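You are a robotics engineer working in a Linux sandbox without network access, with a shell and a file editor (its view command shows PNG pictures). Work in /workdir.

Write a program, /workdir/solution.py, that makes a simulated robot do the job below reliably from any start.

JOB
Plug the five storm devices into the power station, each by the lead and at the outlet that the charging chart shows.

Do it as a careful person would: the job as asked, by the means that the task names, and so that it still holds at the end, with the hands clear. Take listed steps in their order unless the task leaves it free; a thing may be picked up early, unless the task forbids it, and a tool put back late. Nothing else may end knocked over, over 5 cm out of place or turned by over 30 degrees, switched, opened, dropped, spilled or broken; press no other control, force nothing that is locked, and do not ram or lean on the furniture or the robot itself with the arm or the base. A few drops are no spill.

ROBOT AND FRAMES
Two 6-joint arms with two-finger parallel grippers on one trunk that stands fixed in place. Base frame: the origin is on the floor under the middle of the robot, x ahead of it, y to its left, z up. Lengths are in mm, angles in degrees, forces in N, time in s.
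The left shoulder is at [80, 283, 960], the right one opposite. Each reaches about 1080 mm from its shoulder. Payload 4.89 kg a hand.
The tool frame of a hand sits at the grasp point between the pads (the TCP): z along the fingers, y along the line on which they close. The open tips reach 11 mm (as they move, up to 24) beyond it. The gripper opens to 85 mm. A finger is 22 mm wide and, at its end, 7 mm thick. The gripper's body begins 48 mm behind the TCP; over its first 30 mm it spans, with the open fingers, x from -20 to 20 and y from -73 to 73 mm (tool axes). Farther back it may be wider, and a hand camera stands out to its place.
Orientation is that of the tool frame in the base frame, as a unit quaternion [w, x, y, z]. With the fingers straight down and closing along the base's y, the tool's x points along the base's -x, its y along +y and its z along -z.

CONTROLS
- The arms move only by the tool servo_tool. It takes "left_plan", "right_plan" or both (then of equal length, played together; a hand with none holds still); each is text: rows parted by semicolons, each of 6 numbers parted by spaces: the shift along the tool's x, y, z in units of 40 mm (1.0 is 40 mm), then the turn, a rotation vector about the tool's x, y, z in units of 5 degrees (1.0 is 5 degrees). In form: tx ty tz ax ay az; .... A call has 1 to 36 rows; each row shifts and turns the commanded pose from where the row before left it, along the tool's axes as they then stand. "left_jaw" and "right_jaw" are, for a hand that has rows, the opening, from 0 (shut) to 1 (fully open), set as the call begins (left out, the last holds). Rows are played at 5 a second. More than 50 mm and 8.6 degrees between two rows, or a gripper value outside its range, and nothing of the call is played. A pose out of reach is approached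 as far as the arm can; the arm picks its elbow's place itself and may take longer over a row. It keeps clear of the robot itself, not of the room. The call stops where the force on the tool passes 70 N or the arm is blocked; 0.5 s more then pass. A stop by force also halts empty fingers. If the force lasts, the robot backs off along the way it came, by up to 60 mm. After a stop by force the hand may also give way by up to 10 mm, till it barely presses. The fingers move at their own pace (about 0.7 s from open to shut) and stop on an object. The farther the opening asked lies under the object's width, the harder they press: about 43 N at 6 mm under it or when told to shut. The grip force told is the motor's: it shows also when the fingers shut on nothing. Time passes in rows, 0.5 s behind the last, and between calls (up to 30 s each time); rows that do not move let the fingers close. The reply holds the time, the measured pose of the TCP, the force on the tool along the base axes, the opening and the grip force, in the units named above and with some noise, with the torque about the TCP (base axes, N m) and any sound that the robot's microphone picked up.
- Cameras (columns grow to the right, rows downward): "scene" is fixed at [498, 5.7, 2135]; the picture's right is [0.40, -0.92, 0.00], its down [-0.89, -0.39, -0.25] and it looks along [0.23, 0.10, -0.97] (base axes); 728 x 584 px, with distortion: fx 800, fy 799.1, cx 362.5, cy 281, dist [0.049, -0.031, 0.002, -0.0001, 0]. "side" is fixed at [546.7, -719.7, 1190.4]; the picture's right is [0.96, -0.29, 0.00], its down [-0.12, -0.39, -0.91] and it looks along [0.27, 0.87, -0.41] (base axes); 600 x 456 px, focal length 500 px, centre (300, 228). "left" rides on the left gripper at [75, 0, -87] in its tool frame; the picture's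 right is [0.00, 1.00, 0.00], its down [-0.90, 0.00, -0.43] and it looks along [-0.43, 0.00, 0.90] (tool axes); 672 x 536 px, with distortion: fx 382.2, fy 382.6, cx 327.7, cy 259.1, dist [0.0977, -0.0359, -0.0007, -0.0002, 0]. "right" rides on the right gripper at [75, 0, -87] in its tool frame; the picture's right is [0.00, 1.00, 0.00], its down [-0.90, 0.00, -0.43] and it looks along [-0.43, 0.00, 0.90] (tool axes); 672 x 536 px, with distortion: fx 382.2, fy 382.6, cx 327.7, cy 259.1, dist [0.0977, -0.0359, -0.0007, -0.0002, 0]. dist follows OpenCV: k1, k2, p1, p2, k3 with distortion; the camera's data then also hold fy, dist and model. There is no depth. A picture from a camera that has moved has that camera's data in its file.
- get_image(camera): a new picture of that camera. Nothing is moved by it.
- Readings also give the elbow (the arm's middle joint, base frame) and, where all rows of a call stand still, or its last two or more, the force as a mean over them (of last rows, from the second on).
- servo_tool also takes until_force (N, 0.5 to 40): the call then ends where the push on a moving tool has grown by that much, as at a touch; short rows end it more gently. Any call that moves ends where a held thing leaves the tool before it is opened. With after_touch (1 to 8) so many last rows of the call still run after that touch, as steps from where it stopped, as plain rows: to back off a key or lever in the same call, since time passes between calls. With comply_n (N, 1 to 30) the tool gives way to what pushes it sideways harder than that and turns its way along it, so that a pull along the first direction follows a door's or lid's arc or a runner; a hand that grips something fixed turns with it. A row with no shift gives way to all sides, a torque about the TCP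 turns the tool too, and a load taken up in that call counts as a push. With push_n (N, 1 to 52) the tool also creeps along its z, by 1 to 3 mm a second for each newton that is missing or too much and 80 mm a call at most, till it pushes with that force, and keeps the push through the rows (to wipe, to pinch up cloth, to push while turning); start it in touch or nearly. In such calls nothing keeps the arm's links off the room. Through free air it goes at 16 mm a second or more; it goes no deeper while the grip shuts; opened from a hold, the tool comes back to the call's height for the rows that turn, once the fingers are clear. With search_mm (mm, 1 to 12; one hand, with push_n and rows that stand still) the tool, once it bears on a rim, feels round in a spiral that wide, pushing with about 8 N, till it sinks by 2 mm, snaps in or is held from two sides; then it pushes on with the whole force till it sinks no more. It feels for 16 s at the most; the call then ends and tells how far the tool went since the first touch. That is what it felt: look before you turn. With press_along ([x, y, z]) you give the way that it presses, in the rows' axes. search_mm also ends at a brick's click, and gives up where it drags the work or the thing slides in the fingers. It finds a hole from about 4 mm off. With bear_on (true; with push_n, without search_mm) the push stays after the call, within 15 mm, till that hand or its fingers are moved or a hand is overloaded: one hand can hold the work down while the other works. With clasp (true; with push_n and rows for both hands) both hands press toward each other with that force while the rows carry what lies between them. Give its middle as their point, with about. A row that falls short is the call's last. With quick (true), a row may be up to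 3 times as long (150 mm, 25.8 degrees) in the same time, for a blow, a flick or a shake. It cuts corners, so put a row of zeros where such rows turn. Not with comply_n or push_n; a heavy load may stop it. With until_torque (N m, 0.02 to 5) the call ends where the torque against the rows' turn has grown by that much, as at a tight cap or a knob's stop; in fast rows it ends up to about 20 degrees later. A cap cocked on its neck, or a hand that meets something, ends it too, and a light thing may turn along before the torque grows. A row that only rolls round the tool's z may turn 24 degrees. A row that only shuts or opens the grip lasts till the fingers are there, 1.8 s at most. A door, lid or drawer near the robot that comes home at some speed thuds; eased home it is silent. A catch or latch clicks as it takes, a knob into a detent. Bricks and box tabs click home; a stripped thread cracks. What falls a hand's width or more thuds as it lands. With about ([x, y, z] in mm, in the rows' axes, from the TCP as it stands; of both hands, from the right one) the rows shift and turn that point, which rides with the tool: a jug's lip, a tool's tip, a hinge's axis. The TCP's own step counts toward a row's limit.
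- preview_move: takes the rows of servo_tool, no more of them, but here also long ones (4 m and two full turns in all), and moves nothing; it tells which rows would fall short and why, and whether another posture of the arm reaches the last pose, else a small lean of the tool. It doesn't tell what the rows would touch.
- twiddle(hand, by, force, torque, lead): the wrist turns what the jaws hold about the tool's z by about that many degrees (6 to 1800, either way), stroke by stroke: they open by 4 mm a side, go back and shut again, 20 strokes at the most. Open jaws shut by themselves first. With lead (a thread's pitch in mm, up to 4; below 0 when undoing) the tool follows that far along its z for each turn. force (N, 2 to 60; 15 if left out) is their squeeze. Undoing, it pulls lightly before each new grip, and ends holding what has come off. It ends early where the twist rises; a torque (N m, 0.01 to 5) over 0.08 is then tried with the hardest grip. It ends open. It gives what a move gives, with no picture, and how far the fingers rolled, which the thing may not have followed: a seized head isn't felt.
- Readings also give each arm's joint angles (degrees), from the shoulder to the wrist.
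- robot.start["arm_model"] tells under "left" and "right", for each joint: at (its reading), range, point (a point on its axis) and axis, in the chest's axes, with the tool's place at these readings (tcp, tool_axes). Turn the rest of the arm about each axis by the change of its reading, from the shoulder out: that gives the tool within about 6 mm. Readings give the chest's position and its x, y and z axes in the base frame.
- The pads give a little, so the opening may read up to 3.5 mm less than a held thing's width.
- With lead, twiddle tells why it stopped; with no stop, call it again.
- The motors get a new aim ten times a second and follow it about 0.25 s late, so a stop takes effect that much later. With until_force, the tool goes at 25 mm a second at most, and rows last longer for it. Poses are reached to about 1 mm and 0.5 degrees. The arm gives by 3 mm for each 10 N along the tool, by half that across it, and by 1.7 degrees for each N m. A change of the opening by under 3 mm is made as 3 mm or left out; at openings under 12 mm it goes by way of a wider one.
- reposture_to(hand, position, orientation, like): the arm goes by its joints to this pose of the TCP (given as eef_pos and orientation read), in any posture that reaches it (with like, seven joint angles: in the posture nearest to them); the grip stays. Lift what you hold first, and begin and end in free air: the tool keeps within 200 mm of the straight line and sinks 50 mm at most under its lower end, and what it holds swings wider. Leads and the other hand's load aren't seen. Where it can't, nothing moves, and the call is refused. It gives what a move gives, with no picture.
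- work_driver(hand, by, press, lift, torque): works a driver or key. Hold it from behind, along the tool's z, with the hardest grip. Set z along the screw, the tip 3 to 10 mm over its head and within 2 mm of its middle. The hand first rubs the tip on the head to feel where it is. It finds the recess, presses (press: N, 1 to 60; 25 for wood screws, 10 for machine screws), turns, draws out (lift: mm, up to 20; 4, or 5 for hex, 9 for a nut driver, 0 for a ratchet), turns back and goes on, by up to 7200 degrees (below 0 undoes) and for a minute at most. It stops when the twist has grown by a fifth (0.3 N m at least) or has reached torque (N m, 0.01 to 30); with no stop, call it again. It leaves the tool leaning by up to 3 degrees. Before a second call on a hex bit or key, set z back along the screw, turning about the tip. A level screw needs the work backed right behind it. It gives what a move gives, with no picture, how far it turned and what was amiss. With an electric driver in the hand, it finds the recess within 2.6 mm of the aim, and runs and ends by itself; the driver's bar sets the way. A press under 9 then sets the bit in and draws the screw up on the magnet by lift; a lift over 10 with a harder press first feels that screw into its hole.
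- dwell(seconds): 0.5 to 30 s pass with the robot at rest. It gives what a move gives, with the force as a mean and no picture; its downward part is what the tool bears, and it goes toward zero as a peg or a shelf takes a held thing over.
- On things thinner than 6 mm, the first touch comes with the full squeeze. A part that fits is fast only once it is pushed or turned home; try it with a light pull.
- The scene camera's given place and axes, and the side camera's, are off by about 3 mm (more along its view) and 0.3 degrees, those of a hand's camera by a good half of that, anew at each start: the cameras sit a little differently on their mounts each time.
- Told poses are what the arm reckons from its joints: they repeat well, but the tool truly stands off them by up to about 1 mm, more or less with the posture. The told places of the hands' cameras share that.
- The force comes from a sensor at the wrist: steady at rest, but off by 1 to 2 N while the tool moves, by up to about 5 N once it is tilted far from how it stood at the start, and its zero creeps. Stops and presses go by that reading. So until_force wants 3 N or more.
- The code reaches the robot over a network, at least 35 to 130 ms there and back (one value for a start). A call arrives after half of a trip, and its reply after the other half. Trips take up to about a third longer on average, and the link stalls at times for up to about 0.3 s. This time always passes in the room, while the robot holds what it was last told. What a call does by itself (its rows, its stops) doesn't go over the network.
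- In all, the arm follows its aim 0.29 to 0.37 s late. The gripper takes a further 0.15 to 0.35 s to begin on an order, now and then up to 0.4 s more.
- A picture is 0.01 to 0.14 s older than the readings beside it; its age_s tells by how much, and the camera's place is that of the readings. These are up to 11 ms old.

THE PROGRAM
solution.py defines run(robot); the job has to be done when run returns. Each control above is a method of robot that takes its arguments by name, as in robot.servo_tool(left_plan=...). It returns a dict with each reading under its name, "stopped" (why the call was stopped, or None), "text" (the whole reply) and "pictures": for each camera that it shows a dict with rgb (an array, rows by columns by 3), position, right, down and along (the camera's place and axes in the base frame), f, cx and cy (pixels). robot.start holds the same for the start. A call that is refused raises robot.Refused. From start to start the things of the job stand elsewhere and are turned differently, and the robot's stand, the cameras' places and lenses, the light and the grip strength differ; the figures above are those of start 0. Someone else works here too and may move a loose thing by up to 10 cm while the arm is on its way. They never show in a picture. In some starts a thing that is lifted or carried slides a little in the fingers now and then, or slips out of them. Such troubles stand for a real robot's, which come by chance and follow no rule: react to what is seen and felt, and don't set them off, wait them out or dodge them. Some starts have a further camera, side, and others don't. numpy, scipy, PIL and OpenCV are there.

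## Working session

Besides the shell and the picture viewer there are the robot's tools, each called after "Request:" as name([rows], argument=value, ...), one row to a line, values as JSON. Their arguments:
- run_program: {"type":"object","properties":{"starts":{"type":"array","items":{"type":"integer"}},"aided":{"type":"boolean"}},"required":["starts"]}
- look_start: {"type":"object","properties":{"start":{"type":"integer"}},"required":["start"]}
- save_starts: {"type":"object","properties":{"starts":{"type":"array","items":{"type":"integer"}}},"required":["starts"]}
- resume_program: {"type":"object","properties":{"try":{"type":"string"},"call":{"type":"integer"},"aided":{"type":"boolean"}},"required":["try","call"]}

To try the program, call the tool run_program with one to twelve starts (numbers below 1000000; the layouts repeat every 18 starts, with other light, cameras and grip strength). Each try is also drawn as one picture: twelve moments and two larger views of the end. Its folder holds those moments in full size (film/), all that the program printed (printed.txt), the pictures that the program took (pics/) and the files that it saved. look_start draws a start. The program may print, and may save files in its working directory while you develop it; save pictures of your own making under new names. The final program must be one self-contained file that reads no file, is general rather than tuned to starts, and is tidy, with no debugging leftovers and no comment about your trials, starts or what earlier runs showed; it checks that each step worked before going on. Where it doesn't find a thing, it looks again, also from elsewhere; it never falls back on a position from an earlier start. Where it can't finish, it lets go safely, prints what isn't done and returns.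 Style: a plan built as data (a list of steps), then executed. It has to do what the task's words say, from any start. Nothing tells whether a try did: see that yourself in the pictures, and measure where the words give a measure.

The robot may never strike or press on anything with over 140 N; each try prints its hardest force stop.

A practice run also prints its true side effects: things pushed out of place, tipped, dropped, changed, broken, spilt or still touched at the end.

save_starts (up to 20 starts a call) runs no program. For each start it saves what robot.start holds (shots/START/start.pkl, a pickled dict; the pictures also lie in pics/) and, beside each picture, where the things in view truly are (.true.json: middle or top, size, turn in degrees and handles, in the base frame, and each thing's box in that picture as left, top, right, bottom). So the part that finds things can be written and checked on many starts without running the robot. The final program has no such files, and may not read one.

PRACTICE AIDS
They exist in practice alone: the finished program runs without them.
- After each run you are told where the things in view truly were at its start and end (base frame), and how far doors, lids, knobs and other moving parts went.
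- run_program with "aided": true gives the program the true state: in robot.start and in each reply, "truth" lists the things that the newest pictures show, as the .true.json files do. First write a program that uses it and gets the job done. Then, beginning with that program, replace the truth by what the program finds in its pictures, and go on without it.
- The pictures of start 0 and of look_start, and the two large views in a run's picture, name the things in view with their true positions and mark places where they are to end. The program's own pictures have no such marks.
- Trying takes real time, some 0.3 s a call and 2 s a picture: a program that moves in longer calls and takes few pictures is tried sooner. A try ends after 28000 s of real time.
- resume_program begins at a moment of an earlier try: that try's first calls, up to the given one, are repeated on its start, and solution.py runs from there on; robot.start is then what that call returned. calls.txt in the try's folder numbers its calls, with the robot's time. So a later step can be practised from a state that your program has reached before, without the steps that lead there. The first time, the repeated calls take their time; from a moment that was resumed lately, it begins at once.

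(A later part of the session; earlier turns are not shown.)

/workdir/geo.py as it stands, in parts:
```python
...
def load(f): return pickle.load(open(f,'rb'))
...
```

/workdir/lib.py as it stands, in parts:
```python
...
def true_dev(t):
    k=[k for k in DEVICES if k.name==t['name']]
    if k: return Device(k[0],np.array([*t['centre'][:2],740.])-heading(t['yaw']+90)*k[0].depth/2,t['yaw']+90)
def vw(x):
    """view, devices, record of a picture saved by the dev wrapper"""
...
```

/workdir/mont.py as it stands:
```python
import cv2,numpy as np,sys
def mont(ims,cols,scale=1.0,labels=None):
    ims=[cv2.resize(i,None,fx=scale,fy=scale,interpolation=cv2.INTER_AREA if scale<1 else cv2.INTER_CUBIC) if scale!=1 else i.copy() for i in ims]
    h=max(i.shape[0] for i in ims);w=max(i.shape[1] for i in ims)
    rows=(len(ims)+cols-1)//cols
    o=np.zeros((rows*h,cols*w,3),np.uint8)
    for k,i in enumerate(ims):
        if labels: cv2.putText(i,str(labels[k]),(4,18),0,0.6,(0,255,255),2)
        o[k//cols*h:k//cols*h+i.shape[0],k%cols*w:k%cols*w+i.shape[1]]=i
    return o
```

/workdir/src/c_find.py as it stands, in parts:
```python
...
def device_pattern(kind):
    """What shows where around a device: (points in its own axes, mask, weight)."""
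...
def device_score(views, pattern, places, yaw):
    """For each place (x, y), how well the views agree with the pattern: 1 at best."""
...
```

Request:
run_program(starts=[36,37,39,40,43,29], aided=true)

```text
start 36: the program ran to its end; ended at 936 s after 514 calls; force stops 0; side effects: none; picture: runs/026_start36/film.png
truly, at the start (base frame, mm): red lead middle [758.0, 177.0, 742.0]; red wide plug middle [772.0, -64.0, 745.0], turned -176.0 degrees; red narrow plug middle [745.0, 417.0, 745.0], turned 3.0 degrees; blue lead middle [826.0, 84.0, 742.0]; blue wide plug middle [825.0, 355.0, 745.0], turned 0.0 degrees; blue narrow plug middle [828.0, -187.0, 745.0], turned -180.0 degrees; green lead middle [717.0, 54.0, 742.0]; green wide plug middle [701.0, 355.0, 745.0], turned 3.0 degrees; green narrow plug middle [731.0, -246.0, 745.0], turned -177.0 degrees; white lead middle [715.0, 154.0, 743.0]; white round plug middle [771.0, -136.0, 746.0], turned -169.0 degrees; white round plug middle [666.0, 446.0, 746.0], turned 6.0 degrees; orange lead middle [655.0, -34.0, 742.0]; orange round plug middle [656.0, 188.0, 746.0], turned 0.0 degrees; orange round plug middle [656.0, -256.0, 746.0], turned 180.0 degrees; battery fan middle [912.0, 430.0, 821.0], turned -96.0 degrees
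truly, at the end (base frame, mm): red lead middle [736.0, 205.0, 756.0]; red wide plug middle [856.0, 163.0, 786.0], turned -89.0 degrees; red narrow plug middle [855.0, 262.0, 770.0], turned -90.0 degrees; blue lead middle [727.0, -4.0, 752.0]; blue wide plug middle [856.0, 121.0, 786.0], turned -90.0 degrees; blue narrow plug middle [855.0, -113.0, 762.0], turned -90.0 degrees; green lead middle [745.0, -60.0, 752.0]; green wide plug middle [856.0, 81.0, 786.0], turned -94.0 degrees; green narrow plug middle [854.0, -279.0, 763.0], turned -90.0 degrees; white lead middle [730.0, 228.0, 754.0]; white round plug middle [856.0, 38.0, 786.0], turned -90.0 degrees; white round plug middle [855.0, 427.0, 764.0], turned -89.0 degrees; orange lead middle [746.0, -98.0, 758.0]; orange round plug middle [857.0, -4.0, 786.0], turned -90.0 degrees; orange round plug middle [856.0, -194.0, 766.0], turned -90.0 degrees
connected 11111111111111111111 {'shift': '111', 'grasp': '1111111111111', 'push': '1111111111', 'find_leads': '1'} t 936.1 pics 80 wall 1775

start 37: the program ran to its end; ended at 860 s after 485 calls; force stops 0; side effects: none; picture: runs/026_start37/film.png
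truly, at the start (base frame, mm): red lead middle [718.0, 86.0, 743.0]; red wide plug middle [782.0, -141.0, 745.0], turned -179.0 degrees; red narrow plug middle [654.0, 313.0, 745.0], turned 4.0 degrees; blue lead middle [798.0, -30.0, 742.0]; blue wide plug middle [802.0, 241.0, 745.0], turned -1.0 degrees; blue narrow plug middle [795.0, -301.0, 745.0], turned 179.0 degrees; green lead middle [745.0, -113.0, 743.0]; green wide plug middle [766.0, 186.0, 745.0], turned -4.0 degrees; green narrow plug middle [722.0, -411.0, 745.0], turned 176.0 degrees; white lead middle [706.0, 83.0, 742.0]; white round plug middle [712.0, -216.0, 746.0], turned -179.0 degrees; white round plug middle [698.0, 380.0, 746.0], turned 10.0 degrees; orange lead middle [652.0, -213.0, 742.0]; orange round plug middle [678.0, 7.0, 746.0], turned -7.0 degrees; orange round plug middle [628.0, -433.0, 746.0], turned 173.0 degrees; weather radio middle [895.0, 195.0, 810.0], turned -90.0 degrees
truly, at the end (base frame, mm): red lead middle [741.0, 125.0, 754.0]; red wide plug middle [856.0, 66.0, 786.0], turned -90.0 degrees; red narrow plug middle [855.0, 170.0, 770.0], turned -91.0 degrees; blue lead middle [731.0, -73.0, 752.0]; blue wide plug middle [856.0, 24.0, 786.0], turned -90.0 degrees; blue narrow plug middle [855.0, -205.0, 762.0], turned -90.0 degrees; green lead middle [726.0, -172.0, 752.0]; green wide plug middle [856.0, -18.0, 786.0], turned -90.0 degrees; green narrow plug middle [855.0, -361.0, 763.0], turned -91.0 degrees; white lead middle [735.0, 140.0, 754.0]; white round plug middle [857.0, -60.0, 786.0], turned -90.0 degrees; white round plug middle [856.0, 348.0, 764.0], turned -89.0 degrees; orange lead middle [745.0, -184.0, 756.0]; orange round plug middle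 [856.0, -102.0, 786.0], turned -90.0 degrees; orange round plug middle [856.0, -281.0, 766.0], turned -90.0 degrees
connected 11111111111111111111 {'shift': '11', 'grasp': '111111111111', 'push': '1111111111', 'find_leads': '1'} t 860.1 pics 78 wall 1729

start 39: the program ran to its end; ended at 910 s after 532 calls; force stops 0; side effects: none; picture: runs/026_start39/film.png
truly, at the start (base frame, mm): red lead middle [792.0, 118.0, 742.0]; red wide plug middle [772.0, -122.0, 745.0], turned 178.0 degrees; red narrow plug middle [807.0, 358.0, 745.0], turned -1.0 degrees; blue lead middle [809.0, 0.0, 742.0]; blue wide plug middle [833.0, 270.0, 745.0], turned -10.0 degrees; blue narrow plug middle [801.0, -270.0, 745.0], turned 180.0 degrees; green lead middle [717.0, -41.0, 743.0]; green wide plug middle [652.0, 253.0, 745.0], turned 12.0 degrees; green narrow plug middle [782.0, -334.0, 745.0], turned -168.0 degrees; white lead middle [727.0, -21.0, 742.0]; white round plug middle [723.0, -311.0, 746.0], turned -158.0 degrees; white round plug middle [725.0, 276.0, 746.0], turned -2.0 degrees; orange lead middle [650.0, -207.0, 742.0]; orange round plug middle [635.0, 15.0, 746.0], turned 4.0 degrees; orange round plug middle [666.0, -428.0, 746.0], turned -176.0 degrees; walkie-talkie middle [910.0, -380.0, 823.0], turned -90.0 degrees
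truly, at the end (base frame, mm): red lead middle [734.0, 127.0, 757.0]; red wide plug middle [856.0, 64.0, 786.0], turned -89.0 degrees; red narrow plug middle [855.0, 169.0, 770.0], turned -90.0 degrees; blue lead middle [737.0, -41.0, 753.0]; blue wide plug middle [856.0, 22.0, 786.0], turned -91.0 degrees; blue narrow plug middle [855.0, -191.0, 762.0], turned -92.0 degrees; green lead middle [729.0, -181.0, 751.0]; green wide plug middle [856.0, -20.0, 786.0], turned -90.0 degrees; green narrow plug middle [855.0, -379.0, 763.0], turned -92.0 degrees; white lead middle [740.0, 116.0, 755.0]; white round plug middle [857.0, -62.0, 786.0], turned -90.0 degrees; white round plug middle [856.0, 337.0, 764.0], turned -90.0 degrees; orange lead middle [747.0, -201.0, 757.0]; orange round plug middle [856.0, -104.0, 786.0], turned -90.0 degrees; orange round plug middle [857.0, -300.0, 766.0], turned -90.0 degrees
connected 11111111111111111111 {'tow': '11', 'shift': '0111', 'grasp': '1111111111111', 'push': '1111111111', 'find_leads': '1'} t 909.6 pics 82 wall 1895

start 40: the program ran to its end; ended at 908 s after 537 calls; force stops 0; side effects: none; picture: runs/026_start40/film.png
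truly, at the start (base frame, mm): red lead middle [772.0, 181.0, 742.0]; red wide plug middle [793.0, -59.0, 745.0], turned -175.0 degrees; red narrow plug middle [751.0, 420.0, 745.0], turned 5.0 degrees; blue lead middle [813.0, -57.0, 742.0]; blue wide plug middle [814.0, 214.0, 745.0], turned 0.0 degrees; blue narrow plug middle [813.0, -327.0, 745.0], turned 180.0 degrees; green lead middle [768.0, -9.0, 742.0]; green wide plug middle [749.0, 291.0, 747.0], turned 5.0 degrees; green narrow plug middle [778.0, -309.0, 745.0], turned -178.0 degrees; white lead middle [663.0, -46.0, 742.0]; white round plug middle [616.0, -341.0, 746.0], turned 175.0 degrees; white round plug middle [694.0, 251.0, 746.0], turned -7.0 degrees; orange lead middle [665.0, -199.0, 743.0]; orange round plug middle [631.0, 19.0, 746.0], turned 8.0 degrees; orange round plug middle [696.0, -419.0, 746.0], turned -171.0 degrees; weather radio middle [879.0, 201.0, 810.0], turned -92.0 degrees
truly, at the end (base frame, mm): red lead middle [733.0, 128.0, 754.0]; red wide plug middle [856.0, 63.0, 786.0], turned -89.0 degrees; red narrow plug middle [855.0, 178.0, 770.0], turned -91.0 degrees; blue lead middle [730.0, -101.0, 753.0]; blue wide plug middle [856.0, 22.0, 786.0], turned -91.0 degrees; blue narrow plug middle [854.0, -210.0, 762.0], turned -87.0 degrees; green lead middle [736.0, -172.0, 751.0]; green wide plug middle [856.0, -20.0, 786.0], turned -90.0 degrees; green narrow plug middle [854.0, -383.0, 763.0], turned -93.0 degrees; white lead middle [754.0, 104.0, 758.0]; white round plug middle [856.0, -63.0, 786.0], turned -89.0 degrees; white round plug middle [856.0, 337.0, 764.0], turned -90.0 degrees; orange lead middle [753.0, -171.0, 757.0]; orange round plug middle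 [855.0, -104.0, 786.0], turned -91.0 degrees; orange round plug middle [856.0, -292.0, 766.0], turned -90.0 degrees
connected 11111111111111111111 {'shift': '1111', 'grasp': '11111111111111', 'push': '1111111111', 'find_leads': '1'} t 907.9 pics 82 wall 1883

start 43: the program ran to its end; ended at 1071 s after 602 calls; force stops 0; side effects: none; picture: runs/026_start43/film.png
truly, at the start (base frame, mm): red lead middle [784.0, 82.0, 742.0]; red wide plug middle [776.0, -160.0, 745.0], turned 178.0 degrees; red narrow plug middle [791.0, 322.0, 745.0], turned -2.0 degrees; blue lead middle [804.0, -123.0, 742.0]; blue wide plug middle [812.0, 148.0, 745.0], turned -2.0 degrees; blue narrow plug middle [795.0, -393.0, 745.0], turned 178.0 degrees; green lead middle [749.0, -177.0, 742.0]; green wide plug middle [701.0, 119.0, 745.0], turned 9.0 degrees; green narrow plug middle [794.0, -472.0, 745.0], turned -170.0 degrees; white lead middle [666.0, 3.0, 742.0]; white round plug middle [642.0, -298.0, 746.0], turned 175.0 degrees; white round plug middle [692.0, 303.0, 746.0], turned -5.0 degrees; orange lead middle [728.0, -158.0, 743.0]; orange round plug middle [775.0, 56.0, 746.0], turned -7.0 degrees; orange round plug middle [707.0, -376.0, 746.0], turned 178.0 degrees; searchlight middle [877.0, -288.0, 794.0], turned -89.0 degrees
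truly, at the end (base frame, mm): red lead middle [796.0, 38.0, 781.0]; red wide plug middle [851.0, 93.0, 786.0], turned -97.0 degrees; red narrow plug middle [854.0, 170.0, 770.0], turned -89.0 degrees; blue lead middle [731.0, -103.0, 752.0]; blue wide plug middle [843.0, 53.0, 786.0], turned -102.0 degrees; blue narrow plug middle [855.0, -203.0, 762.0], turned -90.0 degrees; green lead middle [724.0, -184.0, 752.0]; green wide plug middle [835.0, 11.0, 786.0], turned -101.0 degrees; green narrow plug middle [855.0, -374.0, 763.0], turned -91.0 degrees; white lead middle [731.0, 120.0, 752.0]; white round plug middle [826.0, -30.0, 785.0], turned -101.0 degrees; white round plug middle [856.0, 333.0, 764.0], turned -90.0 degrees; orange lead middle [739.0, -157.0, 756.0]; orange round plug middle [814.0, -69.0, 786.0], turned -105.0 degrees; orange round plug middle [857.0, -288.0, 766.0], turned -90.0 degrees
Not done: plug the blue lead into outlet 2.
Not done: plug the red lead into outlet 1.
Not done: plug the green lead into outlet 3.
Not done: plug the green lead into the walkie-talkie.
connected 11111111110001111011 {'shift': '1', 'grasp': '11111111111', 'push': '1111111111', 'find_leads': '11'} t 1071.1 pics 122 wall 2107

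start 29: the program ran to its end; ended at 961 s after 537 calls; force stops 0; side effects: none; picture: runs/026_start29/film.png
truly, at the start (base frame, mm): red lead middle [781.0, 174.0, 743.0]; red wide plug middle [774.0, -67.0, 747.0], turned 177.0 degrees; red narrow plug middle [783.0, 415.0, 745.0], turned 0.0 degrees; blue lead middle [748.0, -26.0, 742.0]; blue wide plug middle [696.0, 240.0, 746.0], turned 14.0 degrees; blue narrow plug middle [798.0, -292.0, 745.0], turned -169.0 degrees; green lead middle [809.0, -235.0, 742.0]; green wide plug middle [764.0, 63.0, 745.0], turned 9.0 degrees; green narrow plug middle [856.0, -531.0, 745.0], turned -171.0 degrees; white lead middle [693.0, 62.0, 743.0]; white round plug middle [665.0, -238.0, 746.0], turned 176.0 degrees; white round plug middle [720.0, 363.0, 746.0], turned -5.0 degrees; orange lead middle [681.0, -189.0, 742.0]; orange round plug middle [647.0, 30.0, 746.0], turned 9.0 degrees; orange round plug middle [717.0, -408.0, 746.0], turned -171.0 degrees; power bank middle [895.0, -202.0, 758.0], turned -95.0 degrees
truly, at the end (base frame, mm): red lead middle [737.0, 130.0, 755.0]; red wide plug middle [856.0, 74.0, 786.0], turned -87.0 degrees; red narrow plug middle [855.0, 176.0, 770.0], turned -90.0 degrees; blue lead middle [731.0, -57.0, 752.0]; blue wide plug middle [855.0, 35.0, 785.0], turned -95.0 degrees; blue narrow plug middle [854.0, -200.0, 762.0], turned -90.0 degrees; green lead middle [740.0, -220.0, 751.0]; green wide plug middle [855.0, -10.0, 786.0], turned -87.0 degrees; green narrow plug middle [855.0, -368.0, 763.0], turned -90.0 degrees; white lead middle [728.0, 136.0, 754.0]; white round plug middle [856.0, -51.0, 786.0], turned -90.0 degrees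; white round plug middle [856.0, 333.0, 764.0], turned -90.0 degrees; orange lead middle [747.0, -194.0, 757.0]; orange round plug middle [857.0, -93.0, 786.0], turned -90.0 degrees; orange round plug middle [856.0, -290.0, 766.0], turned -89.0 degrees
connected 11111111111111111111 {'tow': '1', 'shift': '1111', 'grasp': '11111111111111', 'push': '1111111111', 'find_leads': '1'} t 961.2 pics 82 wall 1795
```

```bash
cd /workdir && cat lg.py sh.py; python lg.py 026_start43 | tail -n 110
```

```text
import sys,re
# lg.py RUN [from_marker [to_marker]] [-f] : compact log
L=open(f'runs/{sys.argv[1]}/log.txt').read().split('\n')
full='-f' in sys.argv; a=[x for x in sys.argv[2:] if x!='-f']
on=not a; out=[]
for l in L:
    if a and a[0] in l and l.startswith('=='): on=True
    elif on and len(a)>1 and a[1] in l and l.startswith('=='): break
    if not on: continue
    if not full:
        if re.match(r"\s+(! #\d+ \w+ \['stopped in row \d+ \(\w+ hand\): the force on the tool changed|touch|locate  -> <|insert|is_plugged.*True|connect  -> True|press_home  -> True|push |lay_down|seat .*True|sight  -> <|<|feel_table|find_\w+  -> True)",l): continue
    l=re.sub(r'\s+',' ',l).replace('[ ','[').replace(' fit ',' f')
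    if l.lstrip().startswith('grasp'): l=re.sub(r'<\w+ (wide|narrow|round)[^>]*> ','',l); l=re.sub(r'<hold \w+ open ([\d.]+)[^>]*>',r'\1',l)
    if l.startswith(' shut') and not full:
        last=l; continue
    if l.startswith(' grasp') and 'None' in l and not full: l+=last
    if l.startswith(' curve'):
        P=re.findall(r'(\d+\.\d)\((-?\d+),(-?\d+),(-?\d+)\)(\*?)',l)
        if P[-1][4] and not full: l=f' OK peak {max(-int(p[1]) for p in P)} end '+'{}({},{},{})'.format(*P[-1][:4])
        else: l=' '+' '.join('{}({},{},{}){}'.format(*p) for p in P if int(p[1])<-1)
    if not full and l.startswith('==') and out and out[-1].startswith('=='): out.pop()
    out.append(l[:300])
print('\n'.join(out))
import sys,glob
from geo import *; from mont import mont
run,cols,scale=sys.argv[1],int(sys.argv[2]),float(sys.argv[3]); ids=[int(a) for a in sys.argv[4:]]
ims=[];lab=[]
for x in sorted(glob.glob(f'runs/{run}/p[0-9]*.pkl')):
    if int(x.split('/p')[-1][:3]) in ids:
        ims.append(np.ascontiguousarray(load(x)['pic']['rgb'][::-1,::-1,::-1]));lab.append(x.split('/')[-1][:-4])
cv2.imwrite('v/a.png',mont(ims,cols,scale,lab))
 table 741.2000469999531 [-0.6 0.3 0.7] [array([0.6, -1.1, 3.2]), array([1.4, -0.1, -0.3])]
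== blue power station 1 #107 t 192.9
 watch -> <blue wide [812.3 148.7] 88 f0.89> c0/0/0/0 [#112 p28]
 grasp left grip(-4,8,4.3,0.0) -> 18.0 [#122 p28]
 OK peak 12 end 852.2(-9,1,-1)
 press_home -> clicked [#133 p29]
== red power station 0 #139 t 247.5
 watch -> <red wide [775.5 -158.7] -91 f0.87> c0/0/9/0 [#144 p32]
 grasp left grip(-4,15,1.0,0.0) -> 18.0 [#155 p32]
 OK peak 26 end 853.1(-17,2,1)
 press_home -> clicked [#171 p33]
== green power station 2 #177 t 312.9
 watch -> <green wide [699.7 120.3] 98 f0.87> c0/0/0/0 [#182 p36]
 grasp right grip(-4,15,1.0,0.0) -> 18.0 [#192 p36]
 OK peak 14 end 851.9(-11,1,0)
 press_home -> clicked [#208 p37]
== white power station 3 #214 t 378.6
 watch -> <white round [640.9 -297.1] -94 f0.73> c0/0/0/0 [#218 p40]
 grasp right grip(-4,15,1.0,0.0) -> 11.9 [#228 p40]
 OK peak 18 end 851.1(-16,-0,1)
 press_home -> clicked [#245 p41]
== orange power station 4 #251 t 435.6
 watch -> <orange round [758.9 57.3] 73 f0.89> c0/50/109/96 [#255 p44]
 grasp left grip(14,4,4.3,0) -> 11.9 [#265 p44]
 shift -> True [#269 p44]
 watch -> <orange round [728.2 72.8] 73 f0.84> c0/0/0/0 [#273 p45]
 grasp right grip(-4,15,1.0,0.0) -> 11.9 [#282 p45]
 OK peak 46 end 855.2(-41,0,1)
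 press_home -> clicked [#304 p46]
== blue power bank 0 #310 t 536.9
 watch -> <blue narrow [798.7 -394.3] -126 f0.83> c0/2/23/0 [#315 p49]
 grasp right grip(-4,8,4.3,0.0) -> 13.9 [#323 p49]
 OK peak 16 end 851.8(-11,1,0)
 press_home -> clicked [#334 p50]
== red weather radio 0 #340 t 584.8
 watch -> <red narrow [765.7 71.1] 87 f0.86> c0/0/0/0 [#359 p59]
 grasp left grip(-4,15,1.0,0.0) -> 13.9 [#367 p59]
 OK peak 10 end 851.2(-10,-0,2)
 press_home -> clicked [#377 p60]
== green walkie-talkie 0 #383 t 659.9
 watch -> <green narrow [790.2 -447.7] -75 f0.85> c0/0/0/0 [#389 p63]
 grasp right grip(-4,15,1.0,0.0) -> 13.9 [#397 p63]
 OK peak 16 end 850.3(-12,-0,0)
 press_home -> clicked [#410 p64]
== white battery fan 0 #416 t 712.7
 watch -> <white round [689. 281.7] 74 f0.84> c0/0/0/0 [#422 p67]
 grasp left grip(-4,15,1.0,0.0) -> 11.9 [#429 p67]
 OK peak 20 end 851.2(-14,2,4)
 press_home -> clicked [#442 p68]
== orange searchlight 0 #448 t 765.0
 watch -> <orange round [705. -355.5] -76 f0.77> c0/0/0/0 [#454 p71]
 grasp right grip(-4,15,1.0,0.0) -> 11.9 [#461 p71]
 OK peak 11 end 849.2(-10,-1,-0)
 press_home -> clicked [#474 p72]
== blue power station 1 #480 t 817.3
 is_plugged blue power station 1 -> False [#483 p74]
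 find_devices -> False [#510 p85]
 locate -> None [#512 p86]
 sight -> None [#515 p87]
 connect -> False [#515 p87]
== red power station 0 #515 t 897.5
 is_plugged red power station 0 -> False [#517 p88]
 find_devices -> False [#544 p99]
 locate -> None [#546 p100]
 sight -> None [#549 p101]
 connect -> False [#549 p101]
== green power station 2 #549 t 972.1
 is_plugged green power station 2 -> False [#552 p102]
 locate -> None [#569 p109]
 sight -> None [#571 p110]
 connect -> False [#571 p110]
== blue power bank 0 #576 t 1025.4
 is_plugged blue power bank 0 -> False [#578 p113]
== green walkie-talkie 0 #585 t 1039.5
 is_plugged green walkie-talkie 0 -> False [#588 p117]
 is_plugged green walkie-talkie 0 -> False [#592 p119]
 sight -> None [#594 p120]
 connect -> False [#594 p120]
== orange searchlight 0 #598 t 1061.0
```

View /workdir/runs/026_start43/film.png

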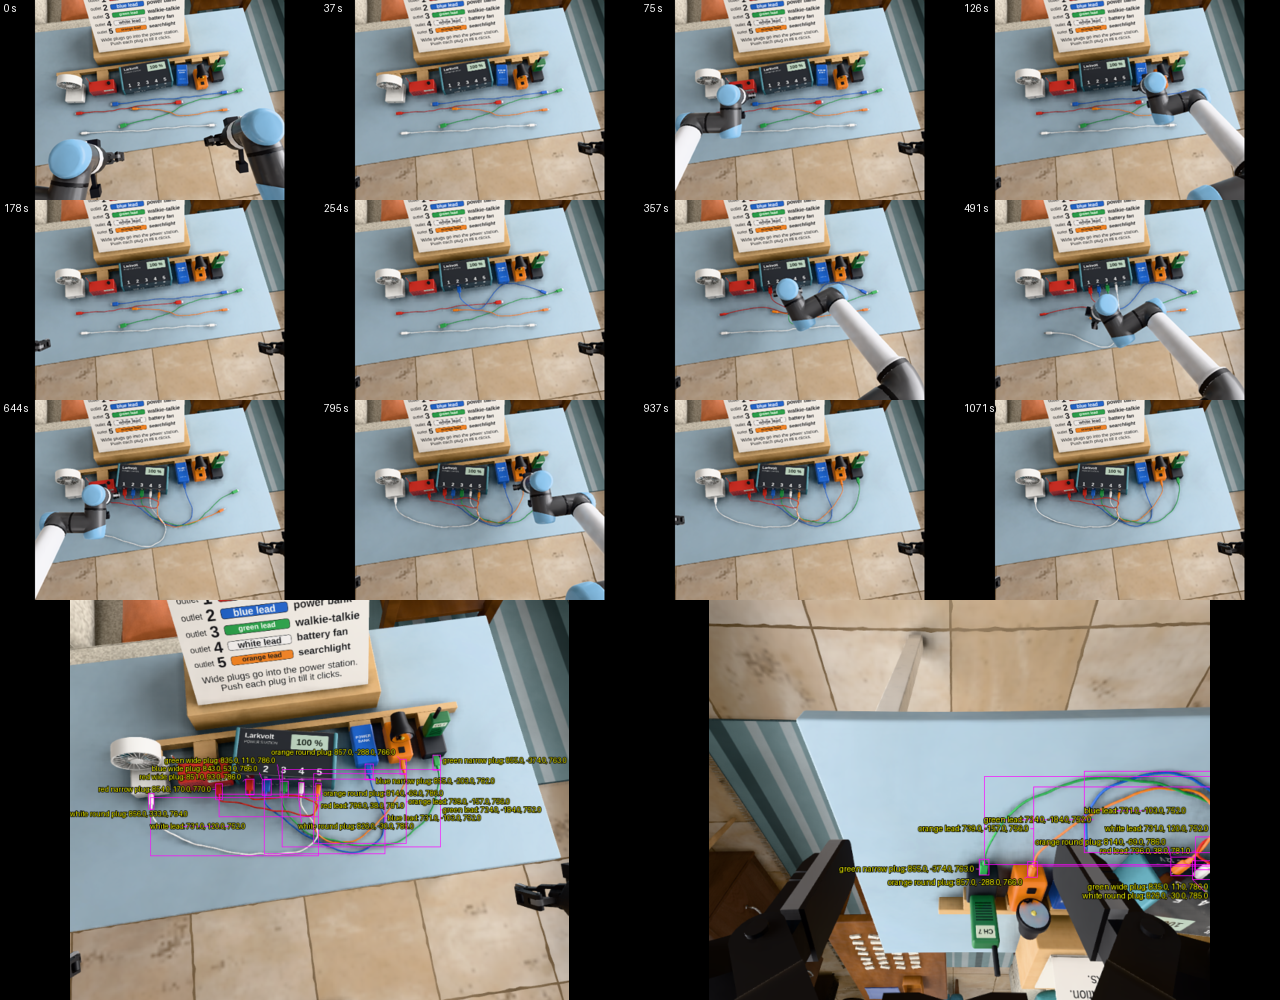

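```bash
cd /workdir && python lg.py 026_start43 "blue power bank" "green walkie" -f | head -60; cat > t_tr.py <<'E'
import sys,glob
from geo import *
run=sys.argv[1]; a,b=int(sys.argv[2]),int(sys.argv[3]); keys=sys.argv[4:]
for x in sorted(glob.glob(f'runs/{run}/p[0-9]*.pkl')):
    n=int(x.split('/p')[-1][:3])
    if a<=n<=b:
        d=load(x); T=d['truth'] or []
        if isinstance(T,dict): T=T.get('things',T)
        print(x.split('/')[-1][:-4], d['read']['t'], [(t['name'],t.get('middle'),t.get('turn')) for t in T if any(k in t['name'] for k in keys)])
E
python - <<'E'
from geo import *
d=load('/workdir/runs/026_start43/p050_press_home.pkl'); print(str(d['truth'])[:1200])
E
```

```text
== blue power bank 0 #310 t 536.9
 sight -> <power bank [865.5 -202.6] 0.2> [#312 p48]
 watch -> <blue narrow [798.7 -394.3] -126 f0.83> c0/2/23/0 [#315 p49]
 shut 13.9 [0.2 -1.1 0.2]
 grasp right grip(-4,8,4.3,0.0) -> 13.9 [#323 p49]
 push -> True [#334 p50]
 844.4(-3,0,-0) 845.6(-5,-0,0) 846.2(-10,0,1) 847.4(-12,0,1) 848.0(-16,0,2) 851.8(-11,1,0)*
 press_home -> clicked [#334 p50]
 insert -> None [#337 p50]
 is_plugged blue power bank 0 -> True [#340 p51]
 connect -> True [#340 p51]
== red weather radio 0 #340 t 584.8
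 sight -> <weather radio [867.9 196.1] 0.1> [#343 p52]
 find_leads -> True [#356 p58]
 <red narrow [764.3 70.7] 90 f0.82> <green narrow [786.2 -446.3] -79 f0.79> <white round [688.2 281.6] 73 f0.79> <orange round [703.6 -361.7] -67 f0.75>
 watch -> <red narrow [765.7 71.1] 87 f0.86> c0/0/0/0 [#359 p59]
 shut 13.9 [-1. 0.5 0.3]
 grasp left grip(-4,15,1.0,0.0) -> 13.9 [#367 p59]
 push -> True [#377 p60]
 845.1(-2,0,1) 846.7(-4,1,1) 847.6(-7,1,2) 849.2(-10,1,2) 851.2(-10,-0,2)*
 press_home -> clicked [#377 p60]
 insert -> None [#380 p60]
 is_plugged red weather radio 0 -> True [#383 p61]
 connect -> True [#383 p61]
[{'name': 'red lead', 'centre': [816.0, -39.0, 778.0], 'corners': [[868.0, -115.0, 788.0], [835.0, 64.0, 786.0], [764.0, 49.0, 747.0], [826.0, -115.0, 777.0]], 'top_z': 797.0}, {'name': 'red wide plug', 'centre': [856.0, 64.0, 786.0], 'size': [18.0, 11.0, 47.0], 'yaw': -89.0, 'tilt': 90, 'foot_top_z': [780.0, 792.0]}, {'name': 'red narrow plug', 'centre': [765.0, 69.0, 746.0], 'size': [14.0, 10.0, 44.0], 'yaw': -3.0, 'tilt': 86, 'foot_top_z': [740.0, 752.0]}, {'name': 'blue lead', 'centre': [733.0, -134.0, 751.0], 'corners': [[835.0, 23.0, 786.0], [811.0, 19.0, 781.0], [672.0, -235.0, 742.0], [816.0, -203.0, 761.0]], 'top_z': 786.0}, {'name': 'blue wide plug', 'centre': [856.0, 23.0, 786.0], 'size': [18.0, 11.0, 47.0], 'yaw': -91.0, 'tilt': 90, 'foot_top_z': [780.0, 792.0]}, {'name': 'blue narrow plug', 'centre': [836.0, -203.0, 762.0], 'size': [14.0, 10.0, 44.0], 'yaw': -90.0, 'tilt': 91, 'foot_top_z': [756.0, 767.0]}, {'name': 'green lead', 'centre': [725.0, -195.0, 748.0], 'corners': [[835.0, -19.0, 785.0], [732.0, -52.0, 746.0], [787.0, -427.0, 745.0], [787.0, -427.0, 745.0]], 'top_z': 785.0}, {'name': 'green wide plug', 'centre': [856.0, -19.0, 786.0], 'size':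 [18.0, 11.0, 47.
```

```bash
cd /workdir && cat > t_tr.py <<'E'
import sys,glob
from geo import *
run=sys.argv[1]; a,b=int(sys.argv[2]),int(sys.argv[3]); keys=sys.argv[4:]
for x in sorted(glob.glob(f'runs/{run}/p[0-9]*.pkl')):
    n=int(x.split('/p')[-1][:3])
    if a<=n<=b:
        d=load(x); T=d['truth'] or []
        print(x.split('/')[-1][:-4], d['read']['t'], ' | '.join(f"{t['name']} {[int(v) for v in t['centre']]} {t.get('yaw','')}" for t in T if any(k in t['name'] for k in keys)))
E
python t_tr.py 026_start43 28 62 "red " "station" ; python sh.py 026_start43 3 0.62 44 46 51 52 59 60
```

```text
p028_watch 206.3 red lead [784, 82, 742]  | red wide plug [776, -160, 745] 178.0 | red narrow plug [791, 322, 745] -2.0
p029_press_home 227.8 red lead [784, 82, 742]  | red wide plug [776, -160, 745] 178.0 | red narrow plug [791, 322, 745] -2.0 | power station [930, -19, 782] -90.0
p030_is_plugged 247.5 red lead [784, 82, 742]  | red wide plug [776, -160, 745] 178.0 | red narrow plug [791, 322, 745] -2.0 | power station [930, -19, 782] -90.0
p031_sight 249.5 red lead [784, 82, 742]  | red wide plug [776, -160, 745] 178.0 | red narrow plug [791, 322, 745] -2.0 | power station [930, -19, 782] -90.0
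p032_watch 257.8 red lead [784, 82, 742]  | red wide plug [776, -160, 745] 178.0 | red narrow plug [791, 322, 745] -2.0
p033_press_home 291.5 red lead [774, 104, 758]  | red wide plug [836, 65, 786] -90.0 | red narrow plug [783, 304, 747] -174.0 | power station [930, -19, 782] -90.0
p034_is_plugged 312.9 red lead [781, 102, 758]  | red wide plug [856, 65, 786] -90.0 | red narrow plug [783, 304, 747] -35.0 | power station [930, -19, 782] -90.0
p035_sight 321.0 red lead [781, 102, 758]  | red wide plug [856, 65, 786] -90.0 | red narrow plug [783, 304, 747] -35.0 | power station [930, -19, 782] -90.0
p036_watch 325.9 red lead [781, 102, 758]  | red wide plug [856, 65, 786] -90.0 | red narrow plug [783, 304, 747] -35.0
p037_press_home 357.1 red lead [782, 102, 758]  | red wide plug [856, 65, 786] -90.0 | red narrow plug [783, 304, 747] 0.0 | power station [930, -19, 782] -90.0
p038_is_plugged 378.6 red lead [782, 102, 758]  | red wide plug [856, 65, 786] -89.0 | red narrow plug [783, 304, 747] -1.0 | power station [930, -19, 782] -90.0
p039_sight 380.6 red lead [782, 102, 758]  | red wide plug [856, 65, 786] -89.0 | red narrow plug [783, 304, 747] -1.0 | power station [930, -19, 782] -90.0
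p040_watch 385.4 red lead [782, 102, 758]  | red wide plug [856, 65, 786] -89.0 | red narrow plug [783, 304, 747] -1.0
p041_press_home 413.0 red lead [782, 102, 758]  | red wide plug [856, 65, 786] -89.0 | red narrow plug [783, 304, 747] -1.0 | power station [930, -19, 782] -90.0
p042_is_plugged 435.6 red lead [782, 102, 758]  | red wide plug [856, 65, 786] -89.0 | red narrow plug [783, 304, 747] -1.0 | power station [930, -19, 782] -90.0
p043_sight 437.7 red lead [782, 102, 758]  | red wide plug [856, 65, 786] -89.0 | red narrow plug [783, 304, 747] -1.0 | power station [930, -19, 782] -90.0
p044_watch 442.5 red lead [782, 102, 758]  | red wide plug [856, 65, 786] -89.0 | red narrow plug [783, 304, 747] -1.0 | power station [930, -19, 782] -90.0
p045_watch 478.4 red lead [781, 103, 758]  | red wide plug [856, 64, 786] -89.0 | red narrow plug [783, 304, 747] 6.0 | power station [930, -19, 782] -90.0
p046_press_home 505.9 red lead [810, -30, 777]  | red wide plug [856, 64, 786] -89.0 | red narrow plug [767, 87, 746] -4.0 | power station [930, -19, 782] -90.0
p047_is_plugged 536.9 red lead [816, -39, 778]  | red wide plug [856, 64, 786] -89.0 | red narrow plug [765, 69, 746] -3.0 | power station [930, -19, 782] -90.0
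p048_sight 539.0 red lead [816, -39, 778]  | red wide plug [856, 64, 786] -89.0 | red narrow plug [765, 69, 746] -3.0
p049_watch 544.7 red lead [816, -39, 778]  | red wide plug [856, 64, 786] -89.0 | red narrow plug [765, 69, 746] -3.0
p050_press_home 565.8 red lead [816, -39, 778]  | red wide plug [856, 64, 786] -89.0 | red narrow plug [765, 69, 746] -3.0
p051_is_plugged 584.8 red lead [816, -39, 778]  | red wide plug [856, 64, 786] -89.0 | red narrow plug [765, 69, 746] -3.0
p052_sight 592.1 red lead [816, -39, 778]  | red wide plug [856, 64, 786] -89.0 | red narrow plug [765, 69, 746] -3.0
p053_watch 597.0 red lead [816, -39, 778]  | red wide plug [856, 64, 786] -89.0 | red narrow plug [765, 69, 746] -3.0
p054_find_leads 601.5 red lead [816, -39, 778]  | red wide plug [856, 64, 786] -89.0 | red narrow plug [765, 69, 746] -3.0
p055_find_leads 604.1 red lead [816, -39, 778]  | red wide plug [856, 64, 786] -89.0 | red narrow plug [765, 69, 746] -3.0
p056_find_leads 606.7 red lead [816, -39, 778]  | red wide plug [856, 64, 786] -89.0 | red narrow plug [765, 69, 746] -3.0 | power station [930, -19, 782] -90.0
p057_find_leads 613.2 red lead [816, -39, 778]  | red wide plug [856, 64, 786] -89.0 | red narrow plug [765, 69, 746] -3.0
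p058_find_leads 615.9 red lead [816, -39, 778]  | red wide plug [856, 64, 786] -89.0 | red narrow plug [765, 69, 746] -3.0
p059_watch 623.3 red lead [816, -39, 778]  | red wide plug [856, 64, 786] -89.0 | red narrow plug [765, 69, 746] -3.0
p060_press_home 642.2 red lead [792, 37, 781]  | red wide plug [851, 93, 786] -97.0 | red narrow plug [838, 170, 771] -90.0
p061_is_plugged 659.9 red lead [796, 38, 782]  | red wide plug [851, 93, 786] -97.0 | red narrow plug [854, 170, 771] -90.0
p062_sight 666.9 red lead [796, 38, 782]  | red wide plug [851, 93, 786] -97.0 | red narrow plug [854, 170, 771] -90.0
```

View /workdir/v/a.png

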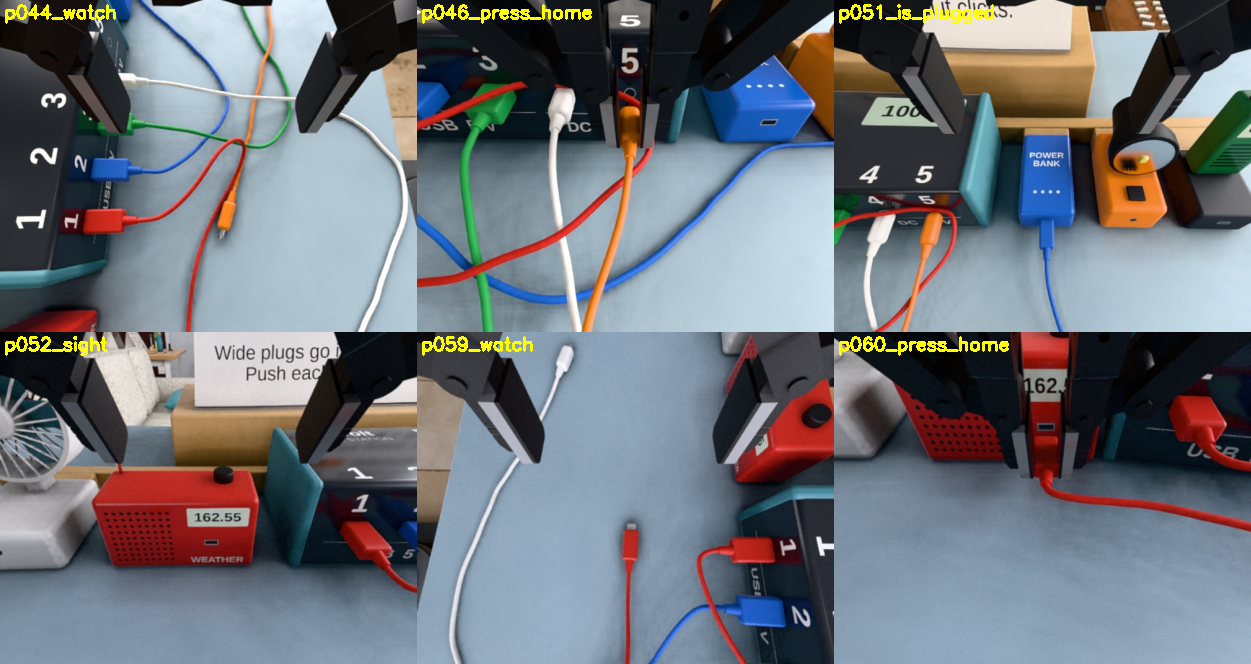

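```bash
cd /workdir && cat lib.py geo.py | head -60; ls runs; cat t_ins.py | head -40; python sh.py 026_start43 3 0.62 74 75 86 87 118 119
```

```text
import glob,pickle,os,time
for _f in sorted(glob.glob('/workdir/src/[a-z]_*.py')): exec(compile(open(_f).read(),_f,'exec'))
from base import pose_of
from mont import mont
np.set_printoptions(suppress=True,linewidth=200,precision=1)
def load(f): return pickle.load(open(f,'rb'))
def hand_of(d): return min(('left','right'),key=lambda h:np.linalg.norm(np.array(d['read'][h+'_eef_pos'])-d['pic']['position']))
_cal={}
def calib(run,h):
    if (run,h) not in _cal:
        E=[]
        for x in sorted(glob.glob(run+'/p[0-9]*.pkl')):
            d=load(x)
            if hand_of(d)==h and d['read'][h+'_opening']>84 and d['pic']['rgb'].shape[1]==672:
                e=mount_error(d['pic'],*pose_of(d['read'],h))
                if e is not None: E.append(e)
                if len(E)>=3: break
        _cal[run,h]=np.median(E,0)
    return _cal[run,h]
if os.path.exists('/workdir/cal.pkl'): _cal=load('/workdir/cal.pkl')
def savecal(): pickle.dump(_cal,open('/workdir/cal.pkl','wb'))
def view_of(x,cal=True):
    d=load(x); h=hand_of(d); e=calib(os.path.dirname(x),h)
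    return View(d['pic'],pose_of(d['read'],h)[1]@e*cal,740.,d['read'][h+'_opening']>80),d
KINDS={'red':(WIDE,NARROW),'blue':(WIDE,NARROW),'green':(WIDE,NARROW),'white':(ROUND,),'orange':(ROUND,)}
def true_dev(t):
    k=[k for k in DEVICES if k.name==t['name']]
    if k: return Device(k[0],np.array([*t['centre'][:2],740.])-heading(t['yaw']+90)*k[0].depth/2,t['yaw']+90)
def vw(x):
    """view, devices, record of a picture saved by the dev wrapper"""
    if '/' not in x[5:] or not x.endswith('.pkl'): x=glob.glob(x+'*.pkl')[0]
    d=load(x); h=hand_of(d)
    v=View(d['pic'],pose_of(d['read'],h)[1]@d['mount'][h],d['table'],d['read'][h+'_opening']>80)
    D={}
    for n,f,y,t in d['devices']:
        k=[k for k in DEVICES if k.name==n][0]; D[k]=Device(k,f,y,t)
    return v,D,d
def bgr(v): return (np.clip(v.rgb[...,::-1],0,1)*255).astype(np.uint8).copy()
import numpy as np, cv2, pickle, glob, json
def project(p,P):
    P=np.asarray(P,float); d=P-np.asarray(p['position'])
    z=d@np.asarray(p['along']); x=d@np.asarray(p['right'])/z; y=d@np.asarray(p['down'])/z
    k1,k2,p1,p2,k3=p.get('dist',[0]*5); r=x*x+y*y; g=1+r*(k1+r*(k2+r*k3))
    return np.stack([p['cx']+p['f']*(x*g+2*p1*x*y+p2*(r+2*x*x)),p['cy']+p.get('fy',p['f'])*(y*g+p1*(r+2*y*y)+2*p2*x*y)],-1)
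def ray(p,uv):
    uv=np.asarray(uv,float); xd=(uv[...,0]-p['cx'])/p['f']; yd=(uv[...,1]-p['cy'])/p.get('fy',p['f'])
    k1,k2,p1,p2,k3=p.get('dist',[0]*5); x,y=xd,yd
    for _ in range(8):
        r=x*x+y*y; g=1+r*(k1+r*(k2+r*k3))
        x,y=(xd-2*p1*x*y-p2*(r+2*x*x))/g,(yd-p1*(r+2*y*y)-2*p2*x*y)/g
    d=x[...,None]*np.asarray(p['right'])+y[...,None]*np.asarray(p['down'])+np.asarray(p['along'])
    return d/np.linalg.norm(d,axis=-1,keepdims=True)
def rect(p,o,u,v,w,h,s):
    a,b=np.meshgrid(np.arange(int(w*s))/s,np.arange(int(h*s))/s)
    P=np.asarray(o)+a[...,None]*np.asarray(u)+b[...,None]*np.asarray(v)
    m=project(p,P).astype(np.float32)
    return cv2.remap(p['rgb'],m[...,0],m[...,1],cv2.INTER_CUBIC)
def tri(ps,uvs):
    A=np.zeros((3,3));b=np.zeros(3)
    for p,uv in zip(ps,uvs):
002_start9
003_start0
004_start0
005_start0
006_start0
007_start0
008_start0
009_start0
010_start0
012_start13
012_start14
012_start2
012_start3
013_start1
013_start10
013_start11
013_start7
014_start1
014_start10
014_start11
014_start7
015_start7
016_start7
017_start7
018_start7
019_start7
020_start11
020_start14
020_start15
020_start17
020_start30
020_start32
020_start5
020_start9
021_start19
021_start34
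022_start20
022_start21
022_start23
022_start27
022_start29
022_start33
023_start29
024_start29
025_start20
025_start23
025_start24
025_start27
025_start29
025_start33
026_start29
026_start36
026_start37
026_start39
026_start40
026_start43
from lib import *
import sys
# truth of held plug vs socket in the stand-off pictures
for run in sys.argv[1:]:
  for x in sorted(glob.glob(f'runs/{run}/p*_insert.pkl')):
    v,D,d=vw(x); h=hand_of(d); p,R=pose_of(d['read'],h); tip=p+23.5*R[:,2]
    T=[t for t in d['truth'] if 'plug' in t['name']]
    if not T: print(x[-15:-11],'no truth'); continue
    t=min(T,key=lambda t:np.linalg.norm(np.array(t['centre'])-tip))
    k,i=min(((k,i) for k in D for i in range(len(k.sockets))),key=lambda a:abs(D[a[0]].socket(a[1])[1]-tip[1]))
    TD=[true_dev(u) for u in d['truth'] if u['name']==k.name]
    s=(TD[0] if TD else D[k])
    print(x[-15:-11],h[0],t['name'],k.name.split()[-1],i+1,'plug-socket',level_axes(s.yaw)@(t['centre']-s.socket(i)),'yaw',round(t['yaw']+90-s.yaw),'tilt',t['tilt'],'| dev est err',(D[k].foot-s.foot)[:2] if TD else None,round(D[k].yaw-s.yaw,1),'size',t['size'])
```

View /workdir/v/a.png

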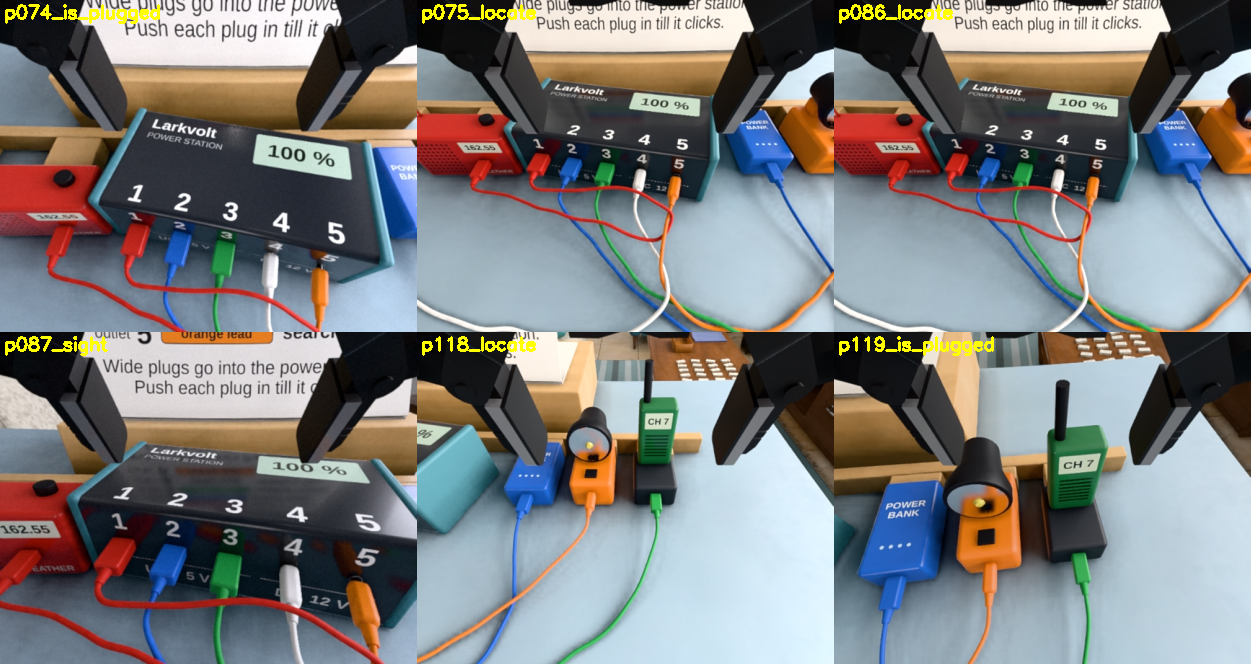

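```bash
cd /workdir && python t_tr.py 026_start43 46 122 "orange round" | awk 'NR<4||NR%12==0' | cut -c1-150; cat > t1.py <<'E'
from lib import *
R='runs/026_start43/'
for n in (73,74,87,113,114,115,117,118,119):
    v,D,d=vw(R+f'p{n:03d}'); print(n,[(k.name[:7],x.foot[:2],round(x.yaw,1)) for k,x in D.items()])
v,D,d=vw(R+'p075'); 
for t in d['truth']:
    x=true_dev(t)
    if x: 
        print(x.kind.name,x.foot,x.yaw,device_score([v],device_pattern(x.kind),x.foot[None,:2],x.yaw))
        for part in device_pattern(x.kind): print('   ',part[1],part[2],device_score([v],[part],x.foot[None,:2],x.yaw)/part[2])
v,D,d=vw(R+'p118'); 
for t in d['truth']:
    x=true_dev(t)
    if x: print(x.kind.name,x.foot,x.yaw,device_score([v],device_pattern(x.kind),x.foot[None,:2],x.yaw))
E
python t1.py
```

```text
p046_press_home 505.9 orange round plug [835, -103, 786] -89.0 | orange round plug [708, -364, 746] -161.0
p047_is_plugged 536.9 orange round plug [854, -103, 785] -90.0 | orange round plug [707, -364, 746] -159.0
p048_sight 539.0 orange round plug [854, -103, 785] -90.0 | orange round plug [707, -364, 746] -159.0
p057_find_leads 613.2 orange round plug [854, -103, 785] -90.0 | orange round plug [707, -363, 746] -158.0
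p069_is_plugged 765.0 orange round plug [814, -69, 786] -105.0 | orange round plug [706, -358, 746] -167.0
p081_find_devices 862.2 orange round plug [814, -69, 786] -105.0 | orange round plug [857, -288, 766] -90.0
p093_find_devices 925.1 orange round plug [814, -69, 786] -105.0 | orange round plug [857, -288, 766] -90.0
p105_find_devices 990.9 orange round plug [814, -69, 786] -105.0 | orange round plug [857, -288, 766] -90.0
p117_is_plugged 1046.7 orange round plug [814, -69, 786] -105.0 | orange round plug [857, -288, 766] -90.0
73 [('battery', array([867.8, 334.7]), np.float64(-0.5)), ('weather', array([867.9, 196.1]), np.float64(0.1)), ('power s', array([865.9, -18.7]), np.float64(0.1)), ('power b', array([ 865.5, -202.6]), np.float64(0.2)), ('searchl', array([ 865.8, -287.5]), np.float64(-0.1)), ('walkie-', array([ 865.9, -373.5]), np.float64(-0.9))]
74 [('battery', array([867.8, 334.7]), np.float64(-0.5)), ('weather', array([867.9, 196.1]), np.float64(0.1)), ('power s', array([865.9, -18.7]), np.float64(0.1)), ('power b', array([ 865.5, -202.6]), np.float64(0.2)), ('searchl', array([ 865.8, -287.5]), np.float64(-0.1)), ('walkie-', array([ 865.9, -373.5]), np.float64(-0.9))]
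87 [('battery', array([870.6, 332.8]), np.float64(0.5)), ('weather', array([871.8, 194.2]), np.float64(2.2)), ('power s', array([865.9, -18.7]), np.float64(0.1)), ('power b', array([ 867.4, -202.3]), np.float64(-2.0)), ('searchl', array([ 868.7, -286.5]), np.float64(-0.4)), ('walkie-', array([ 865.8, -342.5]), np.float64(-21.0))]
113 [('battery', array([870.1, 332.4]), np.float64(1.2)), ('weather', array([870.5, 193.6]), np.float64(3.6)), ('power s', array([832.5,  10.4]), np.float64(-4.1)), ('power b', array([ 861.1, -206. ]), np.float64(23.8)), ('searchl', array([ 867.2, -287. ]), np.float64(-0.4)), ('walkie-', array([ 864.6, -342.1]), np.float64(-18.1))]
114 [('battery', array([870.1, 332.4]), np.float64(1.2)), ('weather', array([870.5, 193.6]), np.float64(3.6)), ('power s', array([832.5,  10.4]), np.float64(-4.1)), ('power b', array([ 861.1, -206. ]), np.float64(23.8)), ('searchl', array([ 867.2, -287. ]), np.float64(-0.4)), ('walkie-', array([ 864.6, -342.1]), np.float64(-18.1))]
115 [('battery', array([870.1, 332.4]), np.float64(1.2)), ('weather', array([870.5, 193.6]), np.float64(3.6)), ('power s', array([832.5,  10.4]), np.float64(-4.1)), ('power b', array([ 869.7, -203.9]), np.float64(-0.5)), ('searchl', array([ 867.2, -287. ]), np.float64(-0.4)), ('walkie-', array([ 864.6, -342.1]), np.float64(-18.1))]
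117 [('battery', array([870.1, 332.4]), np.float64(1.2)), ('weather', array([870.5, 193.6]), np.float64(3.6)), ('power s', array([832.5,  10.4]), np.float64(-4.1)), ('power b', array([ 869.7, -203.9]), np.float64(-0.5)), ('searchl', array([ 867.2, -287. ]), np.float64(-0.4)), ('walkie-', array([ 864.6, -342.1]), np.float64(-18.1))]
118 [('battery', array([870.1, 332.4]), np.float64(1.2)), ('weather', array([870.5, 193.6]), np.float64(3.6)), ('power s', array([832.5,  10.4]), np.float64(-4.1)), ('power b', array([ 869.7, -203.9]), np.float64(-0.5)), ('searchl', array([ 867.2, -287. ]), np.float64(-0.4)), ('walkie-', array([ 864.6, -342.1]), np.float64(-18.1))]
119 [('battery', array([870.1, 332.4]), np.float64(1.2)), ('weather', array([870.5, 193.6]), np.float64(3.6)), ('power s', array([832.5,  10.4]), np.float64(-4.1)), ('power b', array([ 869.7, -203.9]), np.float64(-0.5)), ('searchl', array([ 867.2, -287. ]), np.float64(-0.4)), ('walkie-', array([ 871.4, -345.5]), np.float64(-6.8))]
power station [847.8   9.6 740. ] -12.0 [0.4]
    table 0.2 [0.2]
    dark -0.3 [0.5]
    dark 0.26 [0.7]
    teal 0.54 [0.6]
    teal -0.15 [0.1]
walkie-talkie [ 871. -375.  740.] 0.0 [0.4]
```

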